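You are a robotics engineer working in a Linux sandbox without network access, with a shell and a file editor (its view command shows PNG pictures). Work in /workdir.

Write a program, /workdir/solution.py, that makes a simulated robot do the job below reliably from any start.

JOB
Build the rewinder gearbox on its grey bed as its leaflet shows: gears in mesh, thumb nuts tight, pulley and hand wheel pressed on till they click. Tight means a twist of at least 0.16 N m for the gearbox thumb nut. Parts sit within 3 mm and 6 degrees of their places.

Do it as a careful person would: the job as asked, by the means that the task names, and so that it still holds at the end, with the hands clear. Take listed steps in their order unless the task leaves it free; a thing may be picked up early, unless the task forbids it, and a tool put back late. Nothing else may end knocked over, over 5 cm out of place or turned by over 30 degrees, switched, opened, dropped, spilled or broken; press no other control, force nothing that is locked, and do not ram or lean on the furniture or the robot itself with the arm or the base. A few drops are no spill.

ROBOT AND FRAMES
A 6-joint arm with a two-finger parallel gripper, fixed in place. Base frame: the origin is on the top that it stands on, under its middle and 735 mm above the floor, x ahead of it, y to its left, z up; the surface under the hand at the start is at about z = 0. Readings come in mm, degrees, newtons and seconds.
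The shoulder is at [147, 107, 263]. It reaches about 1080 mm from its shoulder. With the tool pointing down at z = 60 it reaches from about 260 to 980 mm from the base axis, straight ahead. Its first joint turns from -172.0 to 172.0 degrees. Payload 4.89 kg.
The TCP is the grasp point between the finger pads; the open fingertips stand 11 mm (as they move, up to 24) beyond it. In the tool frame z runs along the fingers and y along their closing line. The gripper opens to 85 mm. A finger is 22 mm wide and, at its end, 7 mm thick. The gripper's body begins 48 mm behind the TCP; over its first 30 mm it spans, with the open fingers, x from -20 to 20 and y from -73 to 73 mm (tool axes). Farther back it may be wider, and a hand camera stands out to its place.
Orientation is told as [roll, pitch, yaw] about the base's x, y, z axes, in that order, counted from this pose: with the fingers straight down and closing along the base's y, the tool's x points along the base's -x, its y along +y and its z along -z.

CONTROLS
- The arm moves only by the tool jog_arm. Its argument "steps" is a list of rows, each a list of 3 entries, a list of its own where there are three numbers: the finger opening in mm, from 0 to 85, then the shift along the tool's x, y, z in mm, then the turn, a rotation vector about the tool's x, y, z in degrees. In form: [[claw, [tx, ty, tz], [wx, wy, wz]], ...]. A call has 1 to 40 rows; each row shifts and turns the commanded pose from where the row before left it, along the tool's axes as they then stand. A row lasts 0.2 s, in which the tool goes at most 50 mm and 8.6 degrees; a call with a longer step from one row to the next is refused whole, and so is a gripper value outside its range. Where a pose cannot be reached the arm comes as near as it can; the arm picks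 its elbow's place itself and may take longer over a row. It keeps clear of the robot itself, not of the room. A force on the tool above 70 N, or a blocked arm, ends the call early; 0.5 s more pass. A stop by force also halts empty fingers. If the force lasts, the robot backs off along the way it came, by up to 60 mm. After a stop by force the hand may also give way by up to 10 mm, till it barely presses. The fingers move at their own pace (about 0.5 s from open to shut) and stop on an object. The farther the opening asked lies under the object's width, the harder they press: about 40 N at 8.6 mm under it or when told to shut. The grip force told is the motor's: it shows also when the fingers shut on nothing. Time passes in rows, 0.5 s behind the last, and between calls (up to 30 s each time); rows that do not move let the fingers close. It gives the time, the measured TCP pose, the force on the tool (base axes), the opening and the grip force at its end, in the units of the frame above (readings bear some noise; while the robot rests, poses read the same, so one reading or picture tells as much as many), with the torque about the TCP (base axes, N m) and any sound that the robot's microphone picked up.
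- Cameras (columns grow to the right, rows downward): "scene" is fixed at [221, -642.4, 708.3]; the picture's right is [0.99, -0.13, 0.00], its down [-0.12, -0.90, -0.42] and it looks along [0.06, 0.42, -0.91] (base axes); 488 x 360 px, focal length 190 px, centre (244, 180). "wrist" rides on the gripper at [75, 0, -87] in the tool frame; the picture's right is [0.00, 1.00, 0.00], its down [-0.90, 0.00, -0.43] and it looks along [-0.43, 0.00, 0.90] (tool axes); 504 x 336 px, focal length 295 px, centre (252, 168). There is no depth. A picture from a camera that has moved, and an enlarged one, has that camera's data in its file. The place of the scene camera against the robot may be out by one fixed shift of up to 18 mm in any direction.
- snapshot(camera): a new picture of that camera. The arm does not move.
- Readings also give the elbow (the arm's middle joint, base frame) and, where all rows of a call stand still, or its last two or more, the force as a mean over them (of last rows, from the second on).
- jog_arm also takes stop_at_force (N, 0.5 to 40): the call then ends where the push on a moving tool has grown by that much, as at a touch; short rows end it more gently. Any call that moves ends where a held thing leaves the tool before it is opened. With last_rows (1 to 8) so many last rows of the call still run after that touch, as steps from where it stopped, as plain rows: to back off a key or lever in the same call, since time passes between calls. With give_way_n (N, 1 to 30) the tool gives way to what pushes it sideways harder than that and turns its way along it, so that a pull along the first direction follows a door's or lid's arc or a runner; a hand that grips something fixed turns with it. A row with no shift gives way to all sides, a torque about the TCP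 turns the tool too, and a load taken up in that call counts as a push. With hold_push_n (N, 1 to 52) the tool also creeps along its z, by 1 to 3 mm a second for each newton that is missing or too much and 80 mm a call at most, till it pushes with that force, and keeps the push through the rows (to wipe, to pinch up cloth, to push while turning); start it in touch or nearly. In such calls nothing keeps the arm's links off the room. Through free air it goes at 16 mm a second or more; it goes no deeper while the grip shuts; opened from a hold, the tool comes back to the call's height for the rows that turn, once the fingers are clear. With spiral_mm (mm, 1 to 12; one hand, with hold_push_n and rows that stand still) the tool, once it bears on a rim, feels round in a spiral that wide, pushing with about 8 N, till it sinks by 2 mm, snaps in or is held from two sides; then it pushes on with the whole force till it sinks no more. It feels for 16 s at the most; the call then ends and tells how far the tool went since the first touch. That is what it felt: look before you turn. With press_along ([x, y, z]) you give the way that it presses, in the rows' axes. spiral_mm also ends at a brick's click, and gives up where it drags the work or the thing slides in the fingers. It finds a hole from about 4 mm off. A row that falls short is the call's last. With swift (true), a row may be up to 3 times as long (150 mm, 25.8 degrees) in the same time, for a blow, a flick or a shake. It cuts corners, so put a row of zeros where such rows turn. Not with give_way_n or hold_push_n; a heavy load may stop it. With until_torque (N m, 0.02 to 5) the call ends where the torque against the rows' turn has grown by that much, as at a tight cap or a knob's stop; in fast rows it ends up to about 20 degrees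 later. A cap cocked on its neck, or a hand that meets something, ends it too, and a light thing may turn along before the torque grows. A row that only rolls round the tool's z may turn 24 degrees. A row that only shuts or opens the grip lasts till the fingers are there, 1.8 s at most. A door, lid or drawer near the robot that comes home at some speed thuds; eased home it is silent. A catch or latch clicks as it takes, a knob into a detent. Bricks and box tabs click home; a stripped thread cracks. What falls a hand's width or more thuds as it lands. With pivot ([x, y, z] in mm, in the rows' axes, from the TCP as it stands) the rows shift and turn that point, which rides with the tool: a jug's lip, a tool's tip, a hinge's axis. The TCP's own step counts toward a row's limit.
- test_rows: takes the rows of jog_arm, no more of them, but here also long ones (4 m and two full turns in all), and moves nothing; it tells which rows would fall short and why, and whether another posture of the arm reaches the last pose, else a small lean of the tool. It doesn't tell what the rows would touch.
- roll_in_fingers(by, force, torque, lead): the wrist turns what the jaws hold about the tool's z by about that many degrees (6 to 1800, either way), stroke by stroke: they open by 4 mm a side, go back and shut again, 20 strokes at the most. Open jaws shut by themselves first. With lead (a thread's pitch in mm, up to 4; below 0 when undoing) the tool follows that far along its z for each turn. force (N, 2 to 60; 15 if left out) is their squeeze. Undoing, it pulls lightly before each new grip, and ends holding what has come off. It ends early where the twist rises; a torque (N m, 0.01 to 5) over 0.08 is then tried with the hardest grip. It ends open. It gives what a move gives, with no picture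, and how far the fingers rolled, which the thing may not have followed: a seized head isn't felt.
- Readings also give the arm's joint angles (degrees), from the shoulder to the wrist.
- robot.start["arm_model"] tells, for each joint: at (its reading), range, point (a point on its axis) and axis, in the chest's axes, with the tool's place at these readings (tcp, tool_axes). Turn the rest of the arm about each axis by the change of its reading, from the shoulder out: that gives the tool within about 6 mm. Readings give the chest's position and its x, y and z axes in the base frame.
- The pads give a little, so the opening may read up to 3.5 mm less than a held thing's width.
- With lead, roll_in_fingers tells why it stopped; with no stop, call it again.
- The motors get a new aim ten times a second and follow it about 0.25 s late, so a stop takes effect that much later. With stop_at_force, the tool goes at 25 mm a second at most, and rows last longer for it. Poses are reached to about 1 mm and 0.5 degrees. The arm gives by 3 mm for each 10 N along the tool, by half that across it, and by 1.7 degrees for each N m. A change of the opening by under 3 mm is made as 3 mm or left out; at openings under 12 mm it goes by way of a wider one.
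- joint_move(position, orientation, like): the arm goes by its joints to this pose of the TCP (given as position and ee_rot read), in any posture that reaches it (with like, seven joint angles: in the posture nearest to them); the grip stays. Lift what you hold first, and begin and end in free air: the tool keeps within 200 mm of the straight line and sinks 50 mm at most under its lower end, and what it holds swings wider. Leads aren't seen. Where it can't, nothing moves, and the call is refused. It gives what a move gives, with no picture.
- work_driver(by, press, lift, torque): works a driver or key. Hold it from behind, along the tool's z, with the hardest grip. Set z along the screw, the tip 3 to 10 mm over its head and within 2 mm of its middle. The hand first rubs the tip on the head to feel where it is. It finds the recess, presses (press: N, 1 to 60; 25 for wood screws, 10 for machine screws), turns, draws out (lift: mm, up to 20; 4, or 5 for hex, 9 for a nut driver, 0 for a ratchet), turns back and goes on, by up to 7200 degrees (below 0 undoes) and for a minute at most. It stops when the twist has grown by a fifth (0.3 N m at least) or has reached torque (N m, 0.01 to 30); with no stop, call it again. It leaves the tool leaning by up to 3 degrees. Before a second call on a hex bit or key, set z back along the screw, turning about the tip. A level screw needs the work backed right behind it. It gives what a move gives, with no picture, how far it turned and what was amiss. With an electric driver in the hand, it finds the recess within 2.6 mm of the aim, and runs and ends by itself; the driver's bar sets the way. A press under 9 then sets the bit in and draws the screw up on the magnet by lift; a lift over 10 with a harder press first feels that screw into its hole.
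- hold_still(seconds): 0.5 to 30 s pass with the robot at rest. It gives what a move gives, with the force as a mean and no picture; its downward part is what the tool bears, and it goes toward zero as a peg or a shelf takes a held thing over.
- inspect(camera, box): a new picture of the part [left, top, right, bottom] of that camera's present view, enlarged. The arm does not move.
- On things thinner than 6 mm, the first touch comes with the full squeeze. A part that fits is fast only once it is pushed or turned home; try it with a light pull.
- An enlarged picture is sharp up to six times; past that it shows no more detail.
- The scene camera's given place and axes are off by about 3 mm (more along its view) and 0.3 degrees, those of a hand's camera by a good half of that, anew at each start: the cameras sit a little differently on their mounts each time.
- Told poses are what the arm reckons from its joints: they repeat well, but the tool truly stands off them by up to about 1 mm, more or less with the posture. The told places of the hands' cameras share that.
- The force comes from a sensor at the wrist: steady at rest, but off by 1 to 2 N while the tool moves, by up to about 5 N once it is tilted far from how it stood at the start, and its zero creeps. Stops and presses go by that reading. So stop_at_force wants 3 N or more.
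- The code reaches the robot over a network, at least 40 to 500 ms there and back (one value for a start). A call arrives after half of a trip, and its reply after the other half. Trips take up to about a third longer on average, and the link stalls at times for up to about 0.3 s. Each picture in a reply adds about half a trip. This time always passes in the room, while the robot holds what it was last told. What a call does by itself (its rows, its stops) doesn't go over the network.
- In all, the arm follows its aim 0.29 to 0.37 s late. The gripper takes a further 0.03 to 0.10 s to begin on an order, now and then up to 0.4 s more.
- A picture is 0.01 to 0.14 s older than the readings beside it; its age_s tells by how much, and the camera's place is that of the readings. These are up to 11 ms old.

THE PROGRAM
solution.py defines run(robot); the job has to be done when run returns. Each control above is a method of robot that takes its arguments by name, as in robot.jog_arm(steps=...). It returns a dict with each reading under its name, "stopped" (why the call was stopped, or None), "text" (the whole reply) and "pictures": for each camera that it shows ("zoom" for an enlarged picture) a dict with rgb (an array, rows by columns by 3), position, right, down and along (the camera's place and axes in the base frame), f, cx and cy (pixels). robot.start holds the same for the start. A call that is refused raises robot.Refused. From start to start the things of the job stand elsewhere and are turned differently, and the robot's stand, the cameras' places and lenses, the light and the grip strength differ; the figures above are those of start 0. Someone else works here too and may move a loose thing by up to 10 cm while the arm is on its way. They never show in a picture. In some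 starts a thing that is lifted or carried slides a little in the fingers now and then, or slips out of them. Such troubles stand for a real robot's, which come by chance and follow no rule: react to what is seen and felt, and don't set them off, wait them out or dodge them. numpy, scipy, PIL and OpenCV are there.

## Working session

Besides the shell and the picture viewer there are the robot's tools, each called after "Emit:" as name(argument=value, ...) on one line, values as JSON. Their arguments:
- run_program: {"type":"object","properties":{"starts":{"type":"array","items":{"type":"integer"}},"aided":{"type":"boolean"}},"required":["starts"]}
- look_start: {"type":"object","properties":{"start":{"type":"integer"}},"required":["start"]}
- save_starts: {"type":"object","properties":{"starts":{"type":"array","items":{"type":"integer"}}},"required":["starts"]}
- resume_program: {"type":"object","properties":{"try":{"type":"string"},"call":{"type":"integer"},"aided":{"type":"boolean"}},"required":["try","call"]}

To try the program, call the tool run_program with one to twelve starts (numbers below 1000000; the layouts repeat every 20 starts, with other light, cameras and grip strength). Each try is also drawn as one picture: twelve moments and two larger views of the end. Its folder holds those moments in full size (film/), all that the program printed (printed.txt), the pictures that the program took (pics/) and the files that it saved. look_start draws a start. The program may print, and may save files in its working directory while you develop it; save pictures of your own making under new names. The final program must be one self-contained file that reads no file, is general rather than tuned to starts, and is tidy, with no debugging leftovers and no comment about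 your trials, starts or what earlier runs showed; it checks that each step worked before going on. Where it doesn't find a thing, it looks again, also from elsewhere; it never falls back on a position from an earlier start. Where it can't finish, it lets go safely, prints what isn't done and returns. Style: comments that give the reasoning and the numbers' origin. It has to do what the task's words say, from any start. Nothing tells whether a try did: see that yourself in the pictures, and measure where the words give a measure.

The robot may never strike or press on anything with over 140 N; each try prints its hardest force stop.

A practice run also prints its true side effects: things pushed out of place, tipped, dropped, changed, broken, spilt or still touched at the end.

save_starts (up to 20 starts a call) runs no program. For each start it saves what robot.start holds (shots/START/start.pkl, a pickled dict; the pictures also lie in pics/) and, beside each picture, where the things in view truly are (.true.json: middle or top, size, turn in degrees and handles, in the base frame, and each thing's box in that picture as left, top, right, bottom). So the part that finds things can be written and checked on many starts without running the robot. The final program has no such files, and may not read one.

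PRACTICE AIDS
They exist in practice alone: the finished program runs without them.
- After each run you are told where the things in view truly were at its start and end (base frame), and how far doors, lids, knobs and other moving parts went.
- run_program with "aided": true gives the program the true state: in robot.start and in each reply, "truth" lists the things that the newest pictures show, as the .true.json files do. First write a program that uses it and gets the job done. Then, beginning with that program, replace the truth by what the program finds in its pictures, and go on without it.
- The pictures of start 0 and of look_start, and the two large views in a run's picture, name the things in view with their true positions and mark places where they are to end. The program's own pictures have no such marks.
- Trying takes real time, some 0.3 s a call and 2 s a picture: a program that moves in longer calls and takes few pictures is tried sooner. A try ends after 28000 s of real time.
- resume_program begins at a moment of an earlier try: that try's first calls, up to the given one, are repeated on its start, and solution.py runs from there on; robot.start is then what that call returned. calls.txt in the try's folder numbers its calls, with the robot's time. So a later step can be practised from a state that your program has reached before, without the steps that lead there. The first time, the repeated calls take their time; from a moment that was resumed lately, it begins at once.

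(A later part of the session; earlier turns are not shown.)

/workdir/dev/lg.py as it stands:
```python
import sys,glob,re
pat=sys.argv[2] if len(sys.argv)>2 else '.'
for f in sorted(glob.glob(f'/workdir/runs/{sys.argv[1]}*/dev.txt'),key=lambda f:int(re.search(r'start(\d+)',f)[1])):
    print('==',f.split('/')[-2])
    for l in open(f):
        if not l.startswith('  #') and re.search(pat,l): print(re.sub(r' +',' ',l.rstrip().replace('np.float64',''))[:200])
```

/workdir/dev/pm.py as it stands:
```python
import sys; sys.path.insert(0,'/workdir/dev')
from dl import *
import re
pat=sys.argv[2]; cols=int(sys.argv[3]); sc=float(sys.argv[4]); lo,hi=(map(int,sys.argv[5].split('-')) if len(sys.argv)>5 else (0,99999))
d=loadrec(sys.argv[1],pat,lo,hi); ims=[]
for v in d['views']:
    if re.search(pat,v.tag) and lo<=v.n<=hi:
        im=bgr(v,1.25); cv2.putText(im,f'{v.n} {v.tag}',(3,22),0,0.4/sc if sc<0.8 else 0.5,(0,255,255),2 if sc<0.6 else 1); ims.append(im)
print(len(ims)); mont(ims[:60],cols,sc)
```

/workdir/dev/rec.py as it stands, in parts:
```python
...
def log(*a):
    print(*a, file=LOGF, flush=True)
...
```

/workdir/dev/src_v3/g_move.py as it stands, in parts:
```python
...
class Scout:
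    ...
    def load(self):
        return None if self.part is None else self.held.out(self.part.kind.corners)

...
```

```bash
cd /workdir; python dev/lg.py 028 'SLIP|AFTER|TROUBLE|NO GRIP|NOWAY|STUDY|STRANGE|MISSING' | cut -c1-190 | awk '/^==/{n=0} {n++; if(n<=14) print}'
```

```text
== 028_start1
MISSING
== 028_start4
== 028_start5
== 028_start9
SLIP shaft [ 574.6 -299.7 137.1]
SLIP short spacer [ 660. -338.3 137.3]
 AFTER [((647.0, -417.0, 4.0), 0)] [('short spacer', array([ 648., -416., 3.]), 0, (0.7)), ('short spacer', array([ 87., -306., 3.]), 0, (0.57)), ('medium spacer', array([ 834., -114., 8.]),
 STUDY short spacer 3 [(0.83), (0.63)] [ 646.36 -416.47 3.48] free 0.84 [ 646.58 -416.5 3.52] 2 [((647.0, -417.0, 4.0), 0)]
MISSING
 STUDY short spacer 3 [(0.45), (0.47)] [ 88.09 -305.07 6.98] free 0.51 [ 88.62 -305.25 8.38] 80 []
NOWAY
 STUDY short spacer 3 [(0.38), (0.39)] [ 125.8 -305.38 6.98] free 0.43 [ 126.98 -305.05 8.96] 84 []
STRANGE
NO GRIP
MISSING
MISSING
 STUDY short spacer 3 [(0.43), (0.47)] [ 87.93 -307.31 6.98] free 0.51 [ 88.39 -306.87 7.45] 92 []
== 028_start11
NO GRIP
MISSING
 STUDY medium spacer 3 [(0.78), (0.5)] [446.38 -21.53 9.04] free 0.79 [446.38 -21.39 9.1 ] 2 [((446.0, -21.0, 9.0), 0)]
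SLIP pulley [ 608.1 -404.1 132.5]
 AFTER [((640.0, -367.0, 7.0), 0)] [('pulley', array([ 640., -367., 7.]), 0, (0.83))]
 STUDY pulley 3 [(0.99), (0.43), (0.7)] [ 639.95 -367.21 6.56] free 0.88 [ 639.98 -367.07 7. ] 1 [((640.0, -367.0, 7.0), 0)]
== 028_start12
MISSING
== 028_start13
NO GRIP
MISSING
 STUDY yellow gear 3 [(0.8), (0.16), (0.41)] [ 576.88 -475.45 6.09] free 0.81 [ 576.97 -475.3 5.67] 3 [((578.0, -475.0, 10.0), 0)]
SLIP thumb nut [ 535.4 -432. 128.1]
 AFTER [((474.0, -344.0, 7.0), 0), ((513.0, -397.0, 7.0), 180)] [('thumb nut', array([ 512., -397., 8.]), 0, (0.79)), ('thumb nut', array([ 474., -346., 8.]), 0, (0.74))]
 STUDY thumb nut 3 [(0.57), (0.39), (0.81)] [ 511.86 -396.71 5.33] free 0.83 [ 511.86 -396.57 5.39] 175 [((513.0, -397.0, 7.0), 180)]
 STUDY thumb nut 3 [(0.51), (0.72), (0.36)] [ 423.24 -475.34 11.95] free 0.76 [ 423.72 -474.87 12.68] 92 [((426.0, -474.0, 13.0), 90)]
 STUDY thumb nut 3 [(0.62), (0.44), (0.8)] [ 394.64 -450.69 5.33] free 0.84 [ 394.7 -450.47 5.57] 175 [((396.0, -450.0, 7.0), 180)]
 STUDY thumb nut 3 [(0.83), (0.49), (0.36)] [ 473.59 -344.96 7.56] free 0.75 [ 473.33 -345.15 7.56] 3 [((474.0, -344.0, 7.0), 0)]
 STUDY thumb nut 3 [(0.52), (0.8), (0.36)] [ 395.95 -447.75 11.95] free 0.83 [ 396.1 -447.75 12.07] 89 [((397.0, -446.0, 13.0), 90)]
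 STUDY thumb nut 3 [(0.83), (0.46), (0.42)] [ 402.04 -441.57 7.56] free 0.75 [ 402.29 -441.54 7.61] 3 [((403.0, -441.0, 7.0), 0)]
== 028_start15
NOWAY
MISSING
MISSING
 STUDY short spacer 0 [(0.0), (-0.03)] [ -4.41 -322.58 3.76] free 0.0 [ -4.41 -322.58 3.76] 0 []
MISSING
NOWAY
MISSING
MISSING
MISSING
MISSING
MISSING
MISSING
NOWAY
== 028_start16
NO GRIP
MISSING
 STUDY medium spacer 3 [(0.81), (0.57)] [967.85 -19.02 8.88] free 0.82 [967.35 -19.02 9.16] 1 [((967.0, -19.0, 9.0), 0)]
== 028_start18
== 028_start19
```

```bash
cd /workdir; python dev/lg.py 028_start9 'SLIP|AFTER|TROUBLE|NO GRIP|NOWAY|STUDY|STRANGE|MISSING|PICK|LAND|BED' | cut -c1-200 | head -120
```

```text
== 028_start9
BED [ 564.65 -304.65 -0.52] 179.97532670688705 [('cover', (0.82)), ('pulle', (0.81)), ('purpl', (0.8)), ('hand ', (0.8)), ('yello', (0.79)), ('orang', (0.76)), ('green', (0.76)), ('extra', (0.76)), ('
PICK shaft [ 871.89 -368.37 39.48] tilt 0 lean 0 yaw -35 n 8 room 13.6 w 8
PICK shaft [ 838.02 -365.33 39.48] tilt 0 lean 0 yaw -35 n 8 room 13.6 w 8
SLIP shaft [ 574.6 -299.7 137.1]
PICK shaft [ 804.16 -362.29 39.48] tilt 0 lean 0 yaw -35 n 8 room 13.6 w 8
PICK shaft [ 770.3 -359.24 39.48] tilt 0 lean 0 yaw -35 n 8 room 30.0 w 8
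PICK short spacer [ 676.09 -351.28 3.48] tilt 0 lean 0 yaw 91 n 8 room 1.4 w 15
SLIP short spacer [ 660. -338.3 137.3]
 AFTER [((647.0, -417.0, 4.0), 0)] [('short spacer', array([ 648., -416., 3.]), 0, (0.7)), ('short spacer', array([ 87., -306., 3.]), 0, (0.57)), ('medium spacer', array([ 834., -114., 8.]), 0, (0.71)
 STUDY short spacer 3 [(0.83), (0.63)] [ 646.36 -416.47 3.48] free 0.84 [ 646.58 -416.5 3.52] 2 [((647.0, -417.0, 4.0), 0)]
PICK short spacer [ 647.69 -416.47 3.48] tilt 0 lean 0 yaw -34 n 8 room 0.5 w 15
MISSING
 STUDY short spacer 3 [(0.45), (0.47)] [ 88.09 -305.07 6.98] free 0.51 [ 88.62 -305.25 8.38] 80 []
NOWAY
 STUDY short spacer 3 [(0.38), (0.39)] [ 125.8 -305.38 6.98] free 0.43 [ 126.98 -305.05 8.96] 84 []
PICK thumb nut [ 153.71 -346.66 7.6 ] tilt 0 lean 0 yaw -92 n 8 room 22.0 w 25
STRANGE
PICK short spacer [ 834. -113.97 8.48] tilt 0 lean 0 yaw -15 n 8 room 30.0 w 15
PICK short spacer [ 821.1 -459.88 13.48] tilt 0 lean -5 yaw -84 n 8 room 10.1 w 15
PICK short spacer [ 88.09 -305.07 6.98] tilt 90 lean 20 yaw -86 n 8 room 5.5 w 8.0
NO GRIP
MISSING
PICK short spacer [ 125.23 -305.47 8.48] tilt 0 lean 0 yaw -139 n 8 room 10.0 w 15
MISSING
 STUDY short spacer 3 [(0.43), (0.47)] [ 87.93 -307.31 6.98] free 0.51 [ 88.39 -306.87 7.45] 92 []
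PICK short spacer [ 88.6 -306.64 3.48] tilt 90 lean -10 yaw 176 n 8 room 19.5 w 8.0
NO GRIP
MISSING
 STUDY short spacer 3 [(0.45), (0.46)] [ 125.46 -305.25 6.98] free 0.5 [ 126.21 -305.11 8.33] 82 []
PICK short spacer [ 125.46 -305.92 3.48] tilt 90 lean 10 yaw -82 n 8 room 10.1 w 8.0
NO GRIP
MISSING
PICK short spacer [ 892.76 -150.57 18.48] tilt 0 lean 0 yaw -20 n 8 room 30.0 w 15
PICK short spacer [ 646.56 -416.42 8.48] tilt 0 lean 0 yaw -46 n 8 room 2.0 w 15
 STUDY short spacer 3 [(0.82), (0.65)] [ 646.41 -416.57 3.48] free 0.84 [ 647.07 -416.22 4.24] 3 [((647.0, -417.0, 4.0), 0)]
PICK short spacer [ 647.08 -416.57 3.27] tilt 0 lean 5 yaw -59 n 8 room 3.6 w 15
 LAND short spacer slant 5 lean 5 tilt 0.0
 STUDY short spacer 3 [(0.84), (0.59)] [ 704.58 -405. 3.48] free 0.87 [ 704.26 -404.75 4.1 ] 2 [((705.0, -405.0, 4.0), 0)]
PICK short spacer [ 704.58 -405. 3.48] tilt 0 lean 0 yaw -106 n 8 room 12.8 w 15
PICK medium spacer [ 834.29 -115.44 8.22] tilt 0 lean 0 yaw -15 n 8 room 30.0 w 15
SLIP medium spacer [ 833.9 -115.5 108.2]
 AFTER [((748.0, -91.0, 8.0), 90)] [('medium spacer', array([748., -91., 7.]), 90, (0.7)), ('extra long spacer', array([ 893., -151., 18.]), 0, (0.86))]
 STUDY medium spacer 3 [(0.54), (0.78)] [748.22 -90.71 6.98] free 0.84 [748.12 -90.82 7.73] 90 [((748.0, -91.0, 8.0), 90)]
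PICK medium spacer [748.22 -90.71 6.98] tilt 90 lean -33 yaw -17 n 8 room 24.0 w 15
 LAND medium spacer slant 57 lean 57 tilt 0.0
 STUDY medium spacer 3 [(0.71), (0.5)] [744.49 -85.1 8.48] free 0.72 [744.52 -85.1 8.7 ] 1 [((748.0, -91.0, 8.0), 90)]
PICK medium spacer [745.16 -85.1 8.48] tilt 0 lean 0 yaw -17 n 8 room 30.0 w 15
SLIP medium spacer [744.5 -85.1 88.9]
 AFTER [((758.0, -95.0, 8.0), 90)] [('medium spacer', array([758., -95., 7.]), 90, (0.71)), ('extra long spacer', array([ 893., -151., 18.]), 0, (0.88))]
 STUDY medium spacer 3 [(0.49), (0.81)] [757.76 -95.37 6.98] free 0.87 [757.42 -95.27 7.55] 88 [((758.0, -95.0, 8.0), 90)]
PICK medium spacer [757.76 -95.37 6.98] tilt 90 lean 45 yaw -40 n 8 room 20.6 w 15
 LAND medium spacer slant -45 lean -45 tilt 0.0
 STUDY medium spacer 3 [(0.84), (0.61)] [ 764.98 -104.72 8.48] free 0.87 [ 764.76 -105.06 8.95] 1 [((765.0, -105.0, 9.0), 180)]
PICK medium spacer [ 764.98 -104.72 8.48] tilt 0 lean 0 yaw -18 n 8 room 30.0 w 15
PICK long spacer [ 821.22 -460.32 13.55] tilt 0 lean -5 yaw -86 n 8 room 10.1 w 15
 LAND long spacer slant -5 lean -5 tilt 0.0
PICK long spacer [ 704.4 -405.23 13.48] tilt 0 lean 0 yaw -33 n 8 room 11.6 w 15
PICK extra long spacer [ 893.12 -150.92 18.48] tilt 0 lean 0 yaw -20 n 8 room 30.0 w 15
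PICK purple gear [ 270.98 -291.18 13.78] tilt 0 lean 0 yaw -78 n 8 room 30.0 w 14
PICK green gear [676.61 -59.97 6.13] tilt 0 lean 0 yaw -17 n 8 room 30.0 w 27
PICK yellow gear [ 414.62 -379.87 6.13] tilt 0 lean 0 yaw -59 n 8 room 17.9 w 27
PICK orange gear [ 790.22 -237.12 6.43] tilt 0 lean 0 yaw -29 n 8 room 30.0 w 14
SLIP orange gear [ 789.9 -236.2 111.9]
 AFTER [((788.0, -235.0, 16.0), 0)] [('orange gear', array([ 788., -236., 6.]), 0, (0.76))]
 STUDY orange gear 3 [(0.72), (0.26), (0.32)] [ 787.43 -234.93 6.43] free 0.73 [ 787.71 -235.16 6.72] 2 [((788.0, -235.0, 16.0), 0)]
PICK orange gear [ 788.1 -235.6 6.43] tilt 0 lean 0 yaw -30 n 8 room 30.0 w 14
PICK pillar [ 626.27 -402.89 23.98] tilt 0 lean 0 yaw -42 n 8 room 23.1 w 18
SLIP pillar [ 664.9 -304.8 172.2]
 AFTER [((294.0, -518.0, 25.0), 0), ((655.0, -423.0, 9.0), 90)] [('pillar', array([ 654., -424., 8.]), 90, (0.78)), ('pillar', array([ 294., -518., 24.]), 0, (0.73))]
 STUDY pillar 3 [(0.15), (0.8)] [ 654.16 -423.24 8.48] free 0.84 [ 654.41 -423.25 8.86] 90 [((655.0, -423.0, 9.0), 90)]
PICK pillar [ 654.16 -423.91 8.48] tilt 90 lean 27 yaw 91 n 8 room 10.0 w 18
 LAND pillar slant -64 lean -57 tilt 6.0
 STUDY pillar 3 [(0.8), (0.32)] [ 293.68 -518.2 23.98] free 0.81 [ 293.87 -517.82 24.36] 1 [((294.0, -518.0, 25.0), 0)]
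PICK pillar [ 294.35 -517.53 23.98] tilt 0 lean -2 yaw -6 n 8 room 10.1 w 18
 LAND pillar slant -2 lean -2 tilt 0.0
 STUDY pillar 3 [(0.83), (0.29)] [ 244.27 -485.19 23.98] free 0.84 [ 244.29 -484.81 24.63] 1 [((244.0, -485.0, 25.0), 0)]
PICK pillar [ 244.27 -485.19 23.98] tilt 0 lean 0 yaw -81 n 8 room 23.1 w 18
 STUDY pillar 3 [(0.84), (0.29)] [ 643.95 -201.9 23.98] free 0.85 [ 643.95 -202.09 24.42] 0 [((644.0, -202.0, 25.0), 180)]
PICK pillar [ 643.95 -201.9 23.98] tilt 0 lean 0 yaw -34 n 8 room 30.0 w 18
PICK cover [396.89 -27.52 3.48] tilt 0 lean 0 yaw -28 n 8 room 30.0 w 32
PICK thumb nut [ 153.71 -346.66 7.6 ] tilt 0 lean 0 yaw -92 n 8 room 21.6 w 25
STRANGE
PICK thumb nut [ 153.71 -346.66 7.6 ] tilt 0 lean 0 yaw -92 n 8 room 21.6 w 25
 AFTER [((544.0, -400.0, 7.0), 0)] [('thumb nut', array([ 544., -400., 8.]), 0, (0.75)), ('thumb nut', array([ -31., -293., 8.]), 0, (0.61)), ('thumb nut', array([ -67., -293., 8.]), 0, (0.59))]
 STUDY thumb nut 3 [(0.82), (0.6), (0.48)] [ 543.21 -399.56 7.6 ] free 0.74 [ 543.58 -399.18 8.07] 3 [((544.0, -400.0, 7.0), 0)]
PICK thumb nut [ 543.88 -399.56 7.6 ] tilt 0 lean 0 yaw -4 n 8 room 10.3 w 25
 STUDY thumb nut 2 [(0.54), (0.45), (0.43)] [ -29.49 -295.77 7.6 ] free 0.58 [ -33.18 -295.55 5.33] 28 []
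NOWAY
 STUDY thumb nut 2 [(0.56), (0.55), (0.43)] [ -68.81 -295.51 7.6 ] free 0.59 [ -71.66 -295.53 4.85] 29 []
NOWAY
 STUDY thumb nut 2 [(0.54), (0.49), (0.42)] [ -29.42 -295.34 7.6 ] free 0.59 [ -34.55 -295.04 3.42] 25 []
NOWAY
 STUDY thumb nut 2 [(0.55), (0.49), (0.43)] [ -29.61 -295.2 7.6 ] free 0.59 [ -33.83 -295.4 4.47] 27 []
NOWAY
 STUDY thumb nut 2 [(0.54), (0.49), (0.43)] [ -29.95 -295.71 7.6 ] free 0.59 [ -35.32 -294.94 2.1 ] 23 []
NOWAY
TROUBLE Trouble('no thumb nut could be found and picked up')
 STUDY thumb nut 2 [(0.51), (0.46), (0.46)] [ -29.5 -295.06 7.6 ] free 0.59 [ -34.46 -295.18 4.07] 30 []
NOWAY
 STUDY thumb nut 2 [(0.54), (0.46), (0.42)] [ -29.58 -295.49 7.6 ] free 0.59 [ -34.19 -295.29 3.67] 26 []
NOWAY
 STUDY thumb nut 2 [(0.54), (0.49), (0.42)] [ -30.38 -295.44 7.6 ] free 0.59 [ -34.68 -295.15 4.07] 28 []
NOWAY
TROUBLE Trouble('no thumb nut could be found and picked up')
 STUDY thumb nut 2 [(0.54), (0.49), (0.42)] [ -29.57 -295.28 7.6 ] free 0.59 [ -32.93 -295.55 5.59] 31 []
NOWAY
 STUDY thumb nut 2 [(0.5), (0.47), (0.42)] [ -29.65 -295.23 7.6 ] free 0.59 [ -35.43 -295.32 2.84] 26 []
NOWAY
 STUDY thumb nut 2 [(0.54), (0.48), (0.45)] [ -29.59 -295.06 7.6 ] free 0.59 [ -33.6 -295.44 5.1 ] 30 []
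NOWAY
TROUBLE Trouble('no thumb nut could be found and picked up')
 STUDY thumb nut 2 [(0.53), (0.47), (0.42)] [ -29.67 -295.3 7.6 ] free 0.59 [ -34.9 -294.9 3.53] 28 []
NOWAY
 STUDY thumb nut 2 [(0.54), (0.49), (0.43)] [ -29.77 -295.01 7.6 ] free 0.59 [ -35.38 -294.7 2.65] 27 []
NOWAY
 STUDY thumb nut 2 [(0.53), (0.49), (0.47)] [ -29.35 -295.22 7.6 ] free 0.59 [ -33.51 -295.56 5.29] 30 []
NOWAY
TROUBLE Trouble('no thumb nut could be found and picked up')
 STUDY thumb nut 2 [(0.52), (0.47), (0.43)] [ -29.81 -295.21 7.6 ] free 0.59 [ -34.38 -295.35 3.79] 28 []
```

```bash
cd /workdir; f=runs/028_start9/dev.txt; n=$(grep -n "PICK thumb nut \[ 153" $f | tail -1 | cut -d: -f1); sed -n "$n,$((n+62))p" $f | sed 's/ T=\[[^]]*\]//; s/ J=\[[^]]*\]//' | cut -c1-230
```

```text
PICK thumb nut [ 153.71 -346.66    7.6 ] tilt 0 lean 0 yaw -92 n 8 room 21.6 w 25
  #1165 jog_arm 2r  t=2045 p=[242.5, -378.7, 310.0] rot=[0.1, 22.2, -64.3] F=[0.8, -1.0, 0.7] gap=84.8/0.0  mean force=[0.78, -0.82, 0.67]
  #1167 jog_arm 14r  t=2049 p=[152.3, -386.6, 199.9] rot=[-0.2, 0.0, -92.3] F=[0.0, -0.7, 1.9] gap=84.8/0.0  mean force=[-0.21, -1.11, 1.58]
  #1168 inspect thumb nut look
  far thumb nut [ 153.83 -346.28   -0.52] 0.67
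  #1169 jog_arm 9r  t=2052 p=[153.6, -347.7, 56.6] rot=[-0.2, 0.0, -92.3] F=[-0.1, -1.3, 1.4] gap=36.8/0.0 
  #1170 inspect thumb nut look
  near thumb nut [-0.04 -0.05  0.  ] [ 153.79 -346.43   -0.44] 0.73
  #1171 jog_arm 2r  t=2054 p=[153.4, -346.8, 56.5] rot=[-0.2, -0.1, -92.3] F=[0.3, -1.1, 1.3] gap=36.8/0.0 
  #1172 jog_arm 3r {'stop_at_force': 7} t=2057 p=[154.2, -346.8, 25.4] rot=[-0.2, 0.0, -92.3] F=[0.1, -1.2, 1.4] gap=36.8/0.1 
  #1173 jog_arm 2r  t=2058 p=[154.3, -346.8, 25.5] rot=[0.1, -0.2, -92.5] F=[-0.1, -1.3, 1.8] gap=25.3/43.9  mean force=[0.03, -1.3, 1.73]
  #1174 inspect thumb nut look
  seehold 0.62 0.68
  #1175 jog_arm 8r  t=2062 p=[153.6, -345.9, 133.5] rot=[0.1, -0.2, -92.4] F=[0.0, -1.0, 1.0] gap=24.0/38.6 
PUT thumb nut -100.0 3.0 360 slant 0
  #1178 jog_arm 19r  t=2068 p=[665.0, -305.4, 146.7] rot=[-0.1, -0.5, -0.2] F=[0.1, -1.4, 1.9] gap=24.0/38.2  mean force=[0.65, -1.47, 1.91]
  #1179 inspect thumb nut over
  #1180 jog_arm 2r  t=2070 p=[664.9, -305.5, 132.2] rot=[-0.1, -0.5, -0.2] F=[0.6, -1.5, 2.0] gap=24.0/38.6 
  #1181 inspect thumb nut over
  seehold 0.19 0.23
  #1182 jog_arm 2r  t=2072 p=[664.5, -304.8, 120.7] rot=[0.1, 0.1, -0.2] F=[-0.4, -1.6, 1.9] gap=24.0/38.2 
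  #1183 jog_arm 2r {'stop_at_force': 7} t=2074 p=[665.0, -304.8, 111.1] rot=[0.1, 0.1, -0.2] F=[0.1, -0.9, 2.9] gap=24.0/38.3 stopped in row 2: the force on the tool changed by as much as was asked; the commanded pos stopped in ro
  foot [ 0.13  0.06 -0.32] F [-0.1  0.9  2.9]
  #1184 roll_in_fingers 0r {'by': 1800, 'force': 15, 'torque': 0.24, 'lead': 1.0} t=2095 p=[664.2, -304.8, 107.8] rot=[-0.1, 0.1, -10.4] F=[-0.3, -1.7, 2.3] gap=5.8/48.6 the grip shut on nothing mean force=[-0.04, -1.2, 2.0] finge
  ROLL the grip shut on nothing 190.0
  #1185 jog_arm 2r  t=2097 p=[664.2, -304.9, 107.7] rot=[0.0, 0.0, -10.4] F=[-0.1, -1.3, 1.8] gap=37.1/0.1  mean force=[-0.08, -1.27, 1.61]
  #1186 jog_arm 2r  t=2098 p=[664.0, -304.9, 135.4] rot=[0.0, 0.0, -10.4] F=[0.0, -1.0, 1.5] gap=37.1/0.1 
  #1187 inspect thumb nut check
  seen 0.17 0.0 [([-0.0, 0.0, 74.0], 1)]
  #1189 jog_arm 18r  t=2104 p=[661.6, -327.5, 170.4] rot=[-0.1, 0.0, -98.3] F=[0.2, -1.3, 1.7] gap=37.1/0.0  mean force=[0.08, -1.27, 1.58]
  #1190 inspect thumb nut check
  seen 0.3 0.0 [([-0.0, 0.0, 74.0], 1)]
  #1192 jog_arm 23r  t=2110 p=[685.8, -296.1, 170.2] rot=[-0.1, 0.0, 21.7] F=[-0.2, -1.3, 1.7] gap=37.1/0.1  mean force=[-0.1, -1.25, 1.51]
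  #1193 inspect thumb nut check
  seen 0.32 0.0 [([-0.0, 0.0, 74.0], 1)]
  #1194 jog_arm 2r  t=2112 p=[685.9, -296.1, 170.1] rot=[-0.1, 0.0, 21.6] F=[-0.1, -1.3, 1.6] gap=37.1/0.1  mean force=[-0.15, -1.25, 1.48]
  #1195 jog_arm 2r  t=2114 p=[685.8, -296.0, 170.1] rot=[-0.1, 0.0, 21.6] F=[0.0, -1.3, 1.5] gap=85.1/0.0  mean force=[-0.17, -1.24, 1.51]
  #1197 jog_arm 16r  t=2119 p=[642.9, -286.4, 310.2] rot=[-0.1, 22.0, -26.1] F=[0.7, -0.8, 1.1] gap=85.1/0.1  mean force=[0.56, -0.71, 1.36]
  #1198 snapshot thumb nut check
  #1200 jog_arm 10r  t=2123 p=[733.4, -256.2, 310.0] rot=[0.1, 12.2, -20.7] F=[-0.2, -1.2, 2.1] gap=85.1/0.1  mean force=[0.4, -1.06, 1.85]
  #1201 snapshot thumb nut check
  #1203 jog_arm 12r  t=2127 p=[589.5, -376.0, 310.0] rot=[0.2, 22.0, -35.3] F=[1.2, -1.2, 1.3] gap=85.1/0.1  mean force=[0.65, -1.27, 1.37]
  #1204 snapshot thumb nut check
  #1206 jog_arm 11r  t=2131 p=[761.5, -384.8, 309.8] rot=[0.0, -0.1, -28.9] F=[-0.1, -1.2, 1.9] gap=85.1/0.1  mean force=[0.57, -1.37, 1.9]
  #1207 snapshot thumb nut check
  AFTER [((544.0, -400.0, 7.0), 0)] [('thumb nut', array([ 544., -400.,    8.]), 0, np.float64(0.75)), ('thumb nut', array([ -31., -293.,    8.]), 0, np.float64(0.61)), ('thumb nut', array([ -67., -293.,    8.]), 0, np.float64(0.5
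  #1208 jog_arm 2r  t=2134 p=[761.5, -384.9, 309.7] rot=[0.0, -0.1, -28.9] F=[-0.1, -1.2, 1.6] gap=85.1/0.0  mean force=[-0.1, -1.27, 1.76]
  #1210 jog_arm 15r  t=2138 p=[470.1, -399.2, 141.2] rot=[0.3, -30.0, -0.2] F=[0.0, -1.3, 1.4] gap=85.1/0.0  mean force=[-0.34, -1.26, 1.5]
  #1211 inspect thumb nut study
  #1213 jog_arm 30r  t=2146 p=[617.6, -399.6, 140.0] rot=[0.2, -30.2, 179.9] F=[1.0, -0.6, 0.7] gap=85.1/0.1  mean force=[0.89, -0.71, 0.63]
  #1214 inspect thumb nut study
  #1216 jog_arm 13r  t=2151 p=[600.8, -352.0, 140.4] rot=[-0.3, -30.1, -139.9] F=[0.8, -1.0, 0.2] gap=85.1/0.0  mean force=[0.57, -0.9, 0.13]
  #1217 inspect thumb nut study
  STUDY thumb nut 3 [np.float64(0.82), np.float64(0.6), np.float64(0.48)] [ 543.21 -399.56    7.6 ] free 0.74 [ 543.58 -399.18    8.07] 3 [((544.0, -400.0, 7.0), 0)]
PICK thumb nut [ 543.88 -399.56    7.6 ] tilt 0 lean 0 yaw -4 n 8 room 10.3 w 25
  #1219 jog_arm 2r  t=2157 p=[600.8, -352.0, 140.4] rot=[-0.3, -30.1, -139.9] F=[0.5, -0.8, 0.2] gap=85.1/0.1  mean force=[0.54, -0.86, 0.12]
  #1221 jog_arm 29r  t=2164 p=[582.7, -402.5, 199.7] rot=[0.1, -0.2, -3.6] F=[0.1, -1.2, 1.4] gap=85.1/0.2  mean force=[0.05, -1.31, 1.47]
  #1222 snapshot thumb nut look
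  #1223 inspect thumb nut look
  far thumb nut [ 542.83 -399.44   -0.52] 0.64
  #1224 jog_arm 9r  t=2168 p=[543.1, -399.6, 56.1] rot=[0.1, -0.2, -3.6] F=[0.4, -1.7, 2.0] gap=37.8/0.0 
  #1225 inspect thumb nut look
  near thumb nut [0.33 0.08 0.  ] [ 542.94 -399.41   -0.06] 0.68
```

View /workdir/runs/028_start9/film.png

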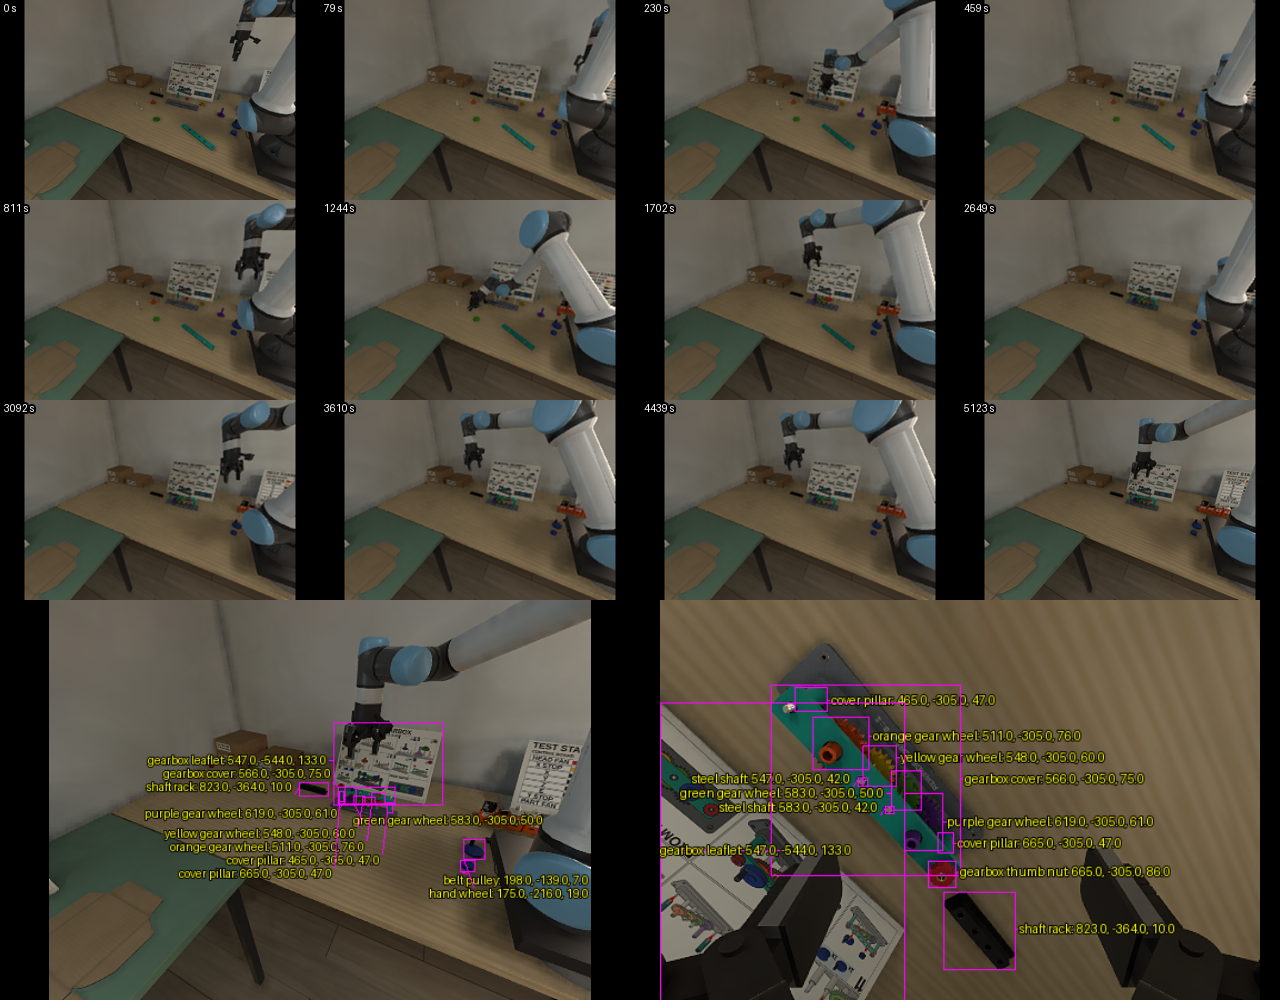

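```bash
cd /workdir; python dev/pm.py 028_start9 'thumb' 3 0.85 1170-1207
```

```text
11
```

View /workdir/view/a.png

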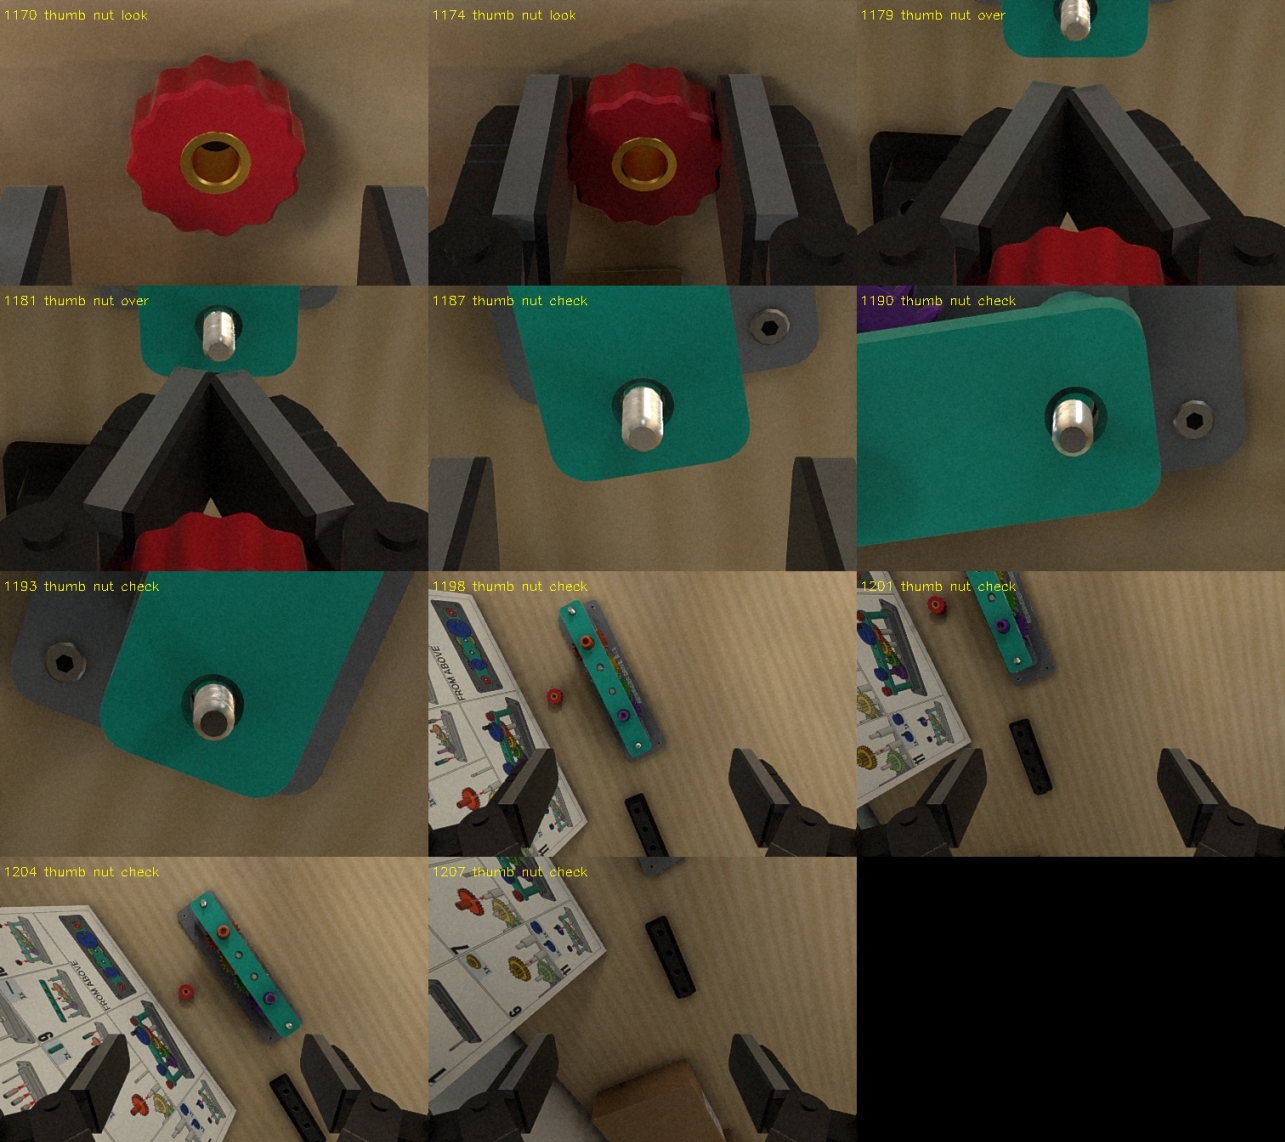

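```bash
cd /workdir; cat > /tmp/t.py <<'E'
import pickle,numpy as np
d=pickle.load(open('/workdir/runs/028_start9/log.pkl','rb'))
seen={}
for p in d['pics']:
    for t in p['truth'] or []:
        if 'nut' in t['name']: seen.setdefault((tuple(t['centre']),t['tilt']),[]).append(p['n'])
for k,v in seen.items(): print(k,v[0],v[-1],len(v))
names={}
for p in d['pics']:
    for t in p['truth'] or []:
        names.setdefault(t['name'],t)
for k,t in names.items(): print(k,t['centre'],t.get('size'))
E
python /tmp/t.py; ls runs/028_start9; cat > /tmp/sh.py <<'E'
import glob,re,collections,numpy as np
S=collections.defaultdict(list)
for f in sorted(glob.glob('/workdir/runs/028*/dev.txt')):
    L=open(f).read().splitlines(); kind=None
    for i,l in enumerate(L):
        if l.startswith('PICK'): kind=l[5:].split(' [')[0]
        if l.startswith('  seehold'):
            over='over' in L[i-1]; s=float(l.split()[1]),float(l.split()[2]); S[kind,over].append(s)
            if s[0]<0.33: print(f.split('/')[-2],kind,over,s,L[i-1][:10],re.sub(' +',' ',L[i+1][:100]))
for k,v in sorted(S.items()): v=np.array(v); print(k,len(v),np.percentile(v[:,0],[0,10,50]).round(2),np.percentile(v[:,1],[0,10,50]).round(2))
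E
python /tmp/sh.py
```

```text
((154.0, -347.0, 7.0), 0) 4 1174 48
((544.0, -400.0, 7.0), 0) 4 1229 117
((665.0, -305.0, 167.0), 1) 1179 1179 1
((665.0, -305.0, 152.0), 1) 1181 1181 1
((665.0, -304.0, 127.0), 0) 1234 1234 1
((665.0, -304.0, 113.0), 0) 1236 1236 1
((665.0, -305.0, 86.0), 0) 1244 2861 43
short gear spacer [676.0, -351.0, 4.0] [15.0, 15.0, 8.0]
purple gear wheel [271.0, -292.0, 31.0] [51.0, 51.0, 62.0]
steel shaft [840.0, -365.0, 40.0] [8.0, 8.0, 72.0]
green gear wheel [676.0, -61.0, 10.0] [51.0, 51.0, 19.0]
long gear spacer [822.0, -460.0, 14.0] [15.0, 15.0, 28.0]
yellow gear wheel [415.0, -380.0, 10.0] [51.0, 51.0, 19.0]
orange gear wheel [790.0, -237.0, 16.0] [51.0, 51.0, 32.0]
cover pillar [627.0, -403.0, 25.0] [18.0, 18.0, 49.0]
gearbox cover [397.0, -28.0, 4.0] [224.0, 32.0, 8.0]
gearbox thumb nut [154.0, -347.0, 7.0] [25.0, 25.0, 14.0]
belt pulley [198.0, -139.0, 7.0] [34.0, 34.0, 14.0]
hand wheel [175.0, -216.0, 19.0] [56.0, 56.0, 38.0]
medium gear spacer [834.0, -115.0, 9.0] [15.0, 15.0, 18.0]
gearbox leaflet [547.0, -544.0, 133.0] [420.0, 193.0, 265.0]
shaft rack [823.0, -364.0, 10.0] [140.0, 36.0, 20.0]
extra long gear spacer [894.0, -151.0, 19.0] [15.0, 15.0, 38.0]
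black motor lead [107.0, -202.0, 2.0] None
black lead plug [125.0, -297.0, 6.0] [14.0, 12.0, 33.0]
yellow lead plug [46.0, -297.0, 6.0] [14.0, 12.0, 33.0]
yellow end stop lead [27.0, -202.0, 2.0] None
red lead plug [-33.0, -297.0, 6.0] [14.0, 12.0, 33.0]
filament carton [1115.0, -535.0, 35.0] [205.0, 205.0, 70.0]
wiring chart [-170.0, -574.0, 133.0] [420.0, 193.0, 265.0]
red fan lead [-51.0, -202.0, 2.0] None
calls.txt
dev.txt
film
film.png
log.pkl
pics
printed.txt
solution.py
028_start9 shaft True (0.17, 0.19)   #112 ins  #113 jog_arm 2r t=169 p=[582.2, -304.7, 103.4] rot=[0.1, 0.0, -29.8] F=[-0.2, 0.1, 1.1] T=[0.0, 0
028_start9 shaft True (0.23, 0.31)   #118 ins  #119 jog_arm 2r t=176 p=[582.6, -304.6, 103.2] rot=[0.1, 0.0, -29.8] F=[0.3, 0.5, 1.1] T=[-0.05, 
028_start9 shaft True (0.23, 0.29)   #124 ins  #125 jog_arm 2r t=183 p=[581.7, -304.1, 102.8] rot=[0.0, 0.5, -30.2] F=[0.0, 0.0, 0.4] T=[0.0, -0
028_start9 shaft True (0.25, 0.29)   #130 ins  #131 jog_arm 2r t=190 p=[582.4, -304.3, 103.2] rot=[-0.3, 0.1, -30.2] F=[-0.3, 0.1, 0.4] T=[-0.01
028_start9 shaft True (0.29, 0.39)   #136 ins  hold [-5.6 -0.28 -0.02] 0.2 bias [ 0.02 -0.13 0.26]
028_start9 thumb nut True (0.19, 0.23)   #1181 in  #1182 jog_arm 2r t=2072 p=[664.5, -304.8, 120.7] rot=[0.1, 0.1, -0.2] F=[-0.4, -1.6, 1.9] T=[0.25
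('cover', True) 20 [0.57 0.62 0.7 ] [0.84 0.88 0.92]
('extra long spacer', False) 10 [0.48 0.48 0.54] [0.74 0.76 0.79]
('extra long spacer', True) 10 [0.51 0.55 0.6 ] [0.74 0.75 0.82]
('green gear', False) 10 [0.5  0.52 0.63] [0.74 0.78 0.89]
('green gear', True) 10 [0.4  0.49 0.66] [0.59 0.68 0.89]
('hand wheel', False) 9 [0.45 0.48 0.55] [0.67 0.68 0.74]
('hand wheel', True) 9 [0.46 0.47 0.53] [0.65 0.66 0.72]
('long spacer', False) 11 [0.43 0.47 0.54] [0.77 0.77 0.81]
('long spacer', True) 11 [0.44 0.44 0.53] [0.62 0.68 0.75]
('medium spacer', False) 13 [0.42 0.44 0.48] [0.67 0.69 0.77]
('medium spacer', True) 11 [0.4  0.45 0.55] [0.63 0.67 0.73]
('orange gear', False) 11 [0.5  0.51 0.6 ] [0.63 0.63 0.68]
('orange gear', True) 10 [0.42 0.44 0.57] [0.54 0.56 0.62]
('pillar', False) 22 [0.47 0.49 0.6 ] [0.74 0.78 0.82]
('pillar', True) 20 [0.54 0.56 0.64] [0.76 0.8  0.86]
('pulley', False) 10 [0.42 0.46 0.6 ] [0.58 0.61 0.7 ]
('pulley', True) 9 [0.42 0.46 0.53] [0.61 0.63 0.71]
('purple gear', False) 10 [0.46 0.5  0.59] [0.54 0.55 0.65]
('purple gear', True) 10 [0.39 0.41 0.5 ] [0.47 0.55 0.61]
('shaft', False) 44 [0.4  0.45 0.5 ] [0.55 0.6  0.66]
('shaft', True) 48 [0.17 0.32 0.5 ] [0.19 0.47 0.79]
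('short spacer', False) 12 [0.38 0.4  0.5 ] [0.62 0.64 0.7 ]
('short spacer', True) 11 [0.34 0.38 0.49] [0.46 0.57 0.7 ]
('thumb nut', False) 21 [0.61 0.63 0.87] [0.56 0.56 0.62]
('thumb nut', True) 20 [0.19 0.64 0.76] [0.23 0.6  0.66]
('yellow gear', False) 10 [0.47 0.5  0.7 ] [0.74 0.78 0.92]
('yellow gear', True) 10 [0.49 0.53 0.66] [0.72 0.76 0.88]
```

```bash
cd /workdir; f=runs/028_start9/dev.txt; awk '/#9[0-9] /{p=1} p{print} /#150 /{exit}' $f | sed 's/ T=\[[^]]*\]//; s/ J=\[[^]]*\]//; s/mean force.*//; s/stopped in row/STOP/' | cut -c1-150 | head -75; python dev/pm.py 028_start9 'shaft' 4 0.6 100-150
```

```text
  #90 jog_arm 2r  t=136 p=[618.6, -304.8, 82.4] rot=[-0.2, -0.3, -45.0] F=[-0.8, -0.1, 0.5] gap=19.5/0.1  
  #91 jog_arm 3r  t=138 p=[618.9, -305.0, 130.4] rot=[-0.2, -0.4, -45.0] F=[0.2, -0.7, 0.1] gap=19.5/0.0 
  #92 inspect shaft check
  seen 0.59 1.29 [([-0.0, 0.0, 37.0], 0)]
PICK shaft [ 838.02 -365.33   39.48] tilt 0 lean 0 yaw -35 n 8 room 13.6 w 8
  #94 jog_arm 2r  t=141 p=[618.9, -305.0, 130.2] rot=[-0.2, -0.3, -45.0] F=[0.0, -0.8, 0.0] gap=19.5/0.0  
  #95 jog_arm 2r  t=142 p=[618.9, -305.0, 130.1] rot=[-0.2, -0.3, -45.0] F=[0.1, -0.7, 0.1] gap=84.8/0.1  
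  #97 jog_arm 14r  t=147 p=[870.5, -388.1, 200.1] rot=[0.1, 0.1, -35.0] F=[0.0, -0.2, 0.9] gap=84.8/0.0  
  #98 snapshot shaft look
  #99 inspect shaft look
  far shaft [ 839.66 -365.52    3.48] 0.74
  #100 jog_arm 7r  t=150 p=[839.9, -365.5, 123.8] rot=[-0.1, -0.2, -35.0] F=[-0.2, 0.1, 0.3] gap=19.8/0.1 
  #101 inspect shaft look
  near shaft [0.01 0.09 0.  ] [ 839.57 -365.58    3.42] 0.76
  #102 jog_arm 2r  t=152 p=[840.0, -365.5, 124.1] rot=[-0.1, -0.2, -35.0] F=[-0.2, 0.1, 0.1] gap=19.8/0.0 
  #103 jog_arm 4r {'stop_at_force': 7} t=155 p=[839.6, -365.6, 80.2] rot=[0.0, 0.1, -35.4] F=[-0.3, -0.3, 0.6] gap=19.8/0.0 
  #104 jog_arm 2r  t=157 p=[839.6, -365.6, 80.2] rot=[0.0, 0.1, -35.4] F=[-0.3, -0.4, 0.9] gap=8.0/49.1  
  #105 inspect shaft look
  seehold 0.47 0.61
  #106 jog_arm 8r  t=160 p=[839.6, -365.6, 182.4] rot=[0.0, 0.1, -35.4] F=[-0.3, -0.3, -0.1] gap=7.7/48.8 
PUT shaft -18.0 9.9 330 slant 0
  #109 jog_arm 14r  t=165 p=[582.4, -305.3, 128.2] rot=[-0.2, 0.1, -30.2] F=[-0.3, -0.1, 0.3] gap=7.7/48.6 
  #110 inspect shaft over
  #111 jog_arm 2r  t=167 p=[582.4, -305.3, 113.9] rot=[-0.2, 0.1, -30.2] F=[-0.6, 0.1, 0.7] gap=7.7/49.1 
  #112 inspect shaft over
  seehold 0.17 0.19
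  #113 jog_arm 2r  t=169 p=[582.2, -304.7, 103.4] rot=[0.1, 0.0, -29.8] F=[-0.2, 0.1, 1.1] gap=7.7/49.0 
  #114 jog_arm 2r {'stop_at_force': 7} t=170 p=[583.0, -305.0, 96.0] rot=[0.0, -0.2, -29.8] F=[0.4, -0.6, 1.1] gap=7.7/48.8 STOP 1: the force on the t
  foot [-0.66  0.52 13.74] F [-0.4  0.6  1.1]
  #115 jog_arm 2r  t=172 p=[582.6, -304.5, 128.6] rot=[0.1, 0.0, -29.8] F=[-0.2, -0.2, 0.1] gap=7.7/49.2 
  #116 inspect shaft over
  #117 jog_arm 2r  t=174 p=[582.7, -304.7, 114.4] rot=[0.1, -0.1, -29.8] F=[-0.3, 0.5, 0.5] gap=7.7/48.9 
  #118 inspect shaft over
  seehold 0.23 0.31
  #119 jog_arm 2r  t=176 p=[582.6, -304.6, 103.2] rot=[0.1, 0.0, -29.8] F=[0.3, 0.5, 1.1] gap=7.7/48.8 
  #120 jog_arm 2r {'stop_at_force': 7} t=177 p=[583.4, -305.3, 96.0] rot=[0.0, -0.2, -29.8] F=[0.6, -1.1, 0.9] gap=7.7/48.7 STOP 1: the force on the t
  foot [-1.06  0.82 13.74] F [-0.6  1.1  0.9]
  #121 jog_arm 2r  t=179 p=[582.6, -304.4, 127.9] rot=[0.1, 0.0, -29.8] F=[-0.2, 0.3, 0.4] gap=7.7/48.9 
  #122 inspect shaft over
  #123 jog_arm 2r  t=181 p=[582.7, -304.3, 114.4] rot=[0.1, -0.1, -29.8] F=[-0.5, 0.1, 1.0] gap=7.7/48.8 
  #124 inspect shaft over
  seehold 0.23 0.29
  #125 jog_arm 2r  t=183 p=[581.7, -304.1, 102.8] rot=[0.0, 0.5, -30.2] F=[0.0, 0.0, 0.4] gap=7.7/49.4 
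  #126 jog_arm 2r {'stop_at_force': 7} t=184 p=[581.6, -304.4, 98.1] rot=[0.0, 0.3, -30.2] F=[1.5, -0.6, -1.2] gap=7.7/48.6 STOP 1: the force on the t
  foot [-0.23  0.5  15.83] F [-1.5  0.6 -1.2]
  #127 jog_arm 2r  t=186 p=[581.5, -304.3, 129.3] rot=[0.0, 0.5, -30.2] F=[-0.2, 0.0, 0.1] gap=8.0/49.2 
  #128 inspect shaft over
  #129 jog_arm 2r  t=188 p=[581.2, -304.3, 114.7] rot=[0.0, 0.5, -30.2] F=[-0.2, 0.3, 0.3] gap=8.0/48.8 
  #130 inspect shaft over
  seehold 0.25 0.29
  #131 jog_arm 2r  t=190 p=[582.4, -304.3, 103.2] rot=[-0.3, 0.1, -30.2] F=[-0.3, 0.1, 0.4] gap=8.0/48.8 
  #132 jog_arm 2r {'stop_at_force': 7} t=191 p=[582.8, -304.6, 98.5] rot=[-0.3, -0.1, -30.2] F=[0.5, 0.1, 1.1] gap=8.0/48.7 STOP 1: the force on the t
  foot [-0.14  0.41 16.22] F [-0.5 -0.1  1.1]
  #133 jog_arm 2r  t=193 p=[582.3, -304.3, 128.5] rot=[0.0, 0.2, -30.2] F=[0.2, 0.0, 0.1] gap=8.0/48.7 
  #134 inspect shaft over
  #135 jog_arm 2r  t=195 p=[582.6, -304.6, 114.3] rot=[0.0, 0.2, -30.2] F=[-0.2, 0.3, 0.4] gap=8.0/48.8 
  #136 inspect shaft over
  seehold 0.29 0.39
  hold [-5.6  -0.28 -0.02] 0.2 bias [ 0.02 -0.13  0.26]
  #137 jog_arm 2r  t=197 p=[576.8, -301.2, 107.1] rot=[0.0, -0.9, -30.0] F=[6.6, -2.6, 8.6] gap=8.0/48.9 
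  #138 jog_arm 2r  t=198 p=[576.6, -300.9, 107.1] rot=[0.0, -1.0, -30.0] F=[5.6, -1.6, 9.0] gap=8.0/49.1  
  #139 jog_arm 2r  t=200 p=[576.3, -300.8, 107.1] rot=[0.0, -0.9, -29.9] F=[4.6, -1.4, 9.0] gap=8.0/48.9  
  #140 jog_arm 2r {'stop_at_force': 7} t=201 p=[576.0, -301.3, 107.1] rot=[0.1, -1.0, -29.8] F=[3.6, -2.0, 0.1] gap=8.0/48.9 STOP 1: the force on the 
  foot [-2.42  2.   25.03] F [-3.6  2.   0.1]
  #141 jog_arm 2r  t=202 p=[574.6, -299.7, 137.1] rot=[0.0, -0.1, -29.8] F=[-0.6, 0.2, 0.9] gap=0.0/39.0 STOP 2: the held thing left the tool; the com
SLIP shaft [ 574.6 -299.7  137.1]
  #142 jog_arm 2r  t=204 p=[574.6, -299.8, 137.1] rot=[0.0, -0.1, -29.8] F=[-0.7, 0.2, 0.6] gap=0.0/38.5  
  #143 inspect shaft check
  seen 0.53 1.28 [([-0.0, 0.0, 37.0], 0)]
PICK shaft [ 804.16 -362.29   39.48] tilt 0 lean 0 yaw -35 n 8 room 13.6 w 8
  #145 jog_arm 2r  t=206 p=[574.6, -299.8, 137.1] rot=[0.0, -0.1, -29.8] F=[-0.6, 0.2, 0.4] gap=0.0/39.4  
  #146 jog_arm 2r  t=208 p=[574.6, -299.7, 137.0] rot=[0.0, -0.1, -29.8] F=[-0.5, 0.4, 0.7] gap=85.1/0.1  
  #148 jog_arm 14r  t=212 p=[837.1, -385.2, 200.0] rot=[0.0, 0.0, -35.2] F=[-0.5, 0.8, 0.8] gap=85.1/0.1  
  #149 snapshot shaft look
  #150 inspect shaft look
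15
```

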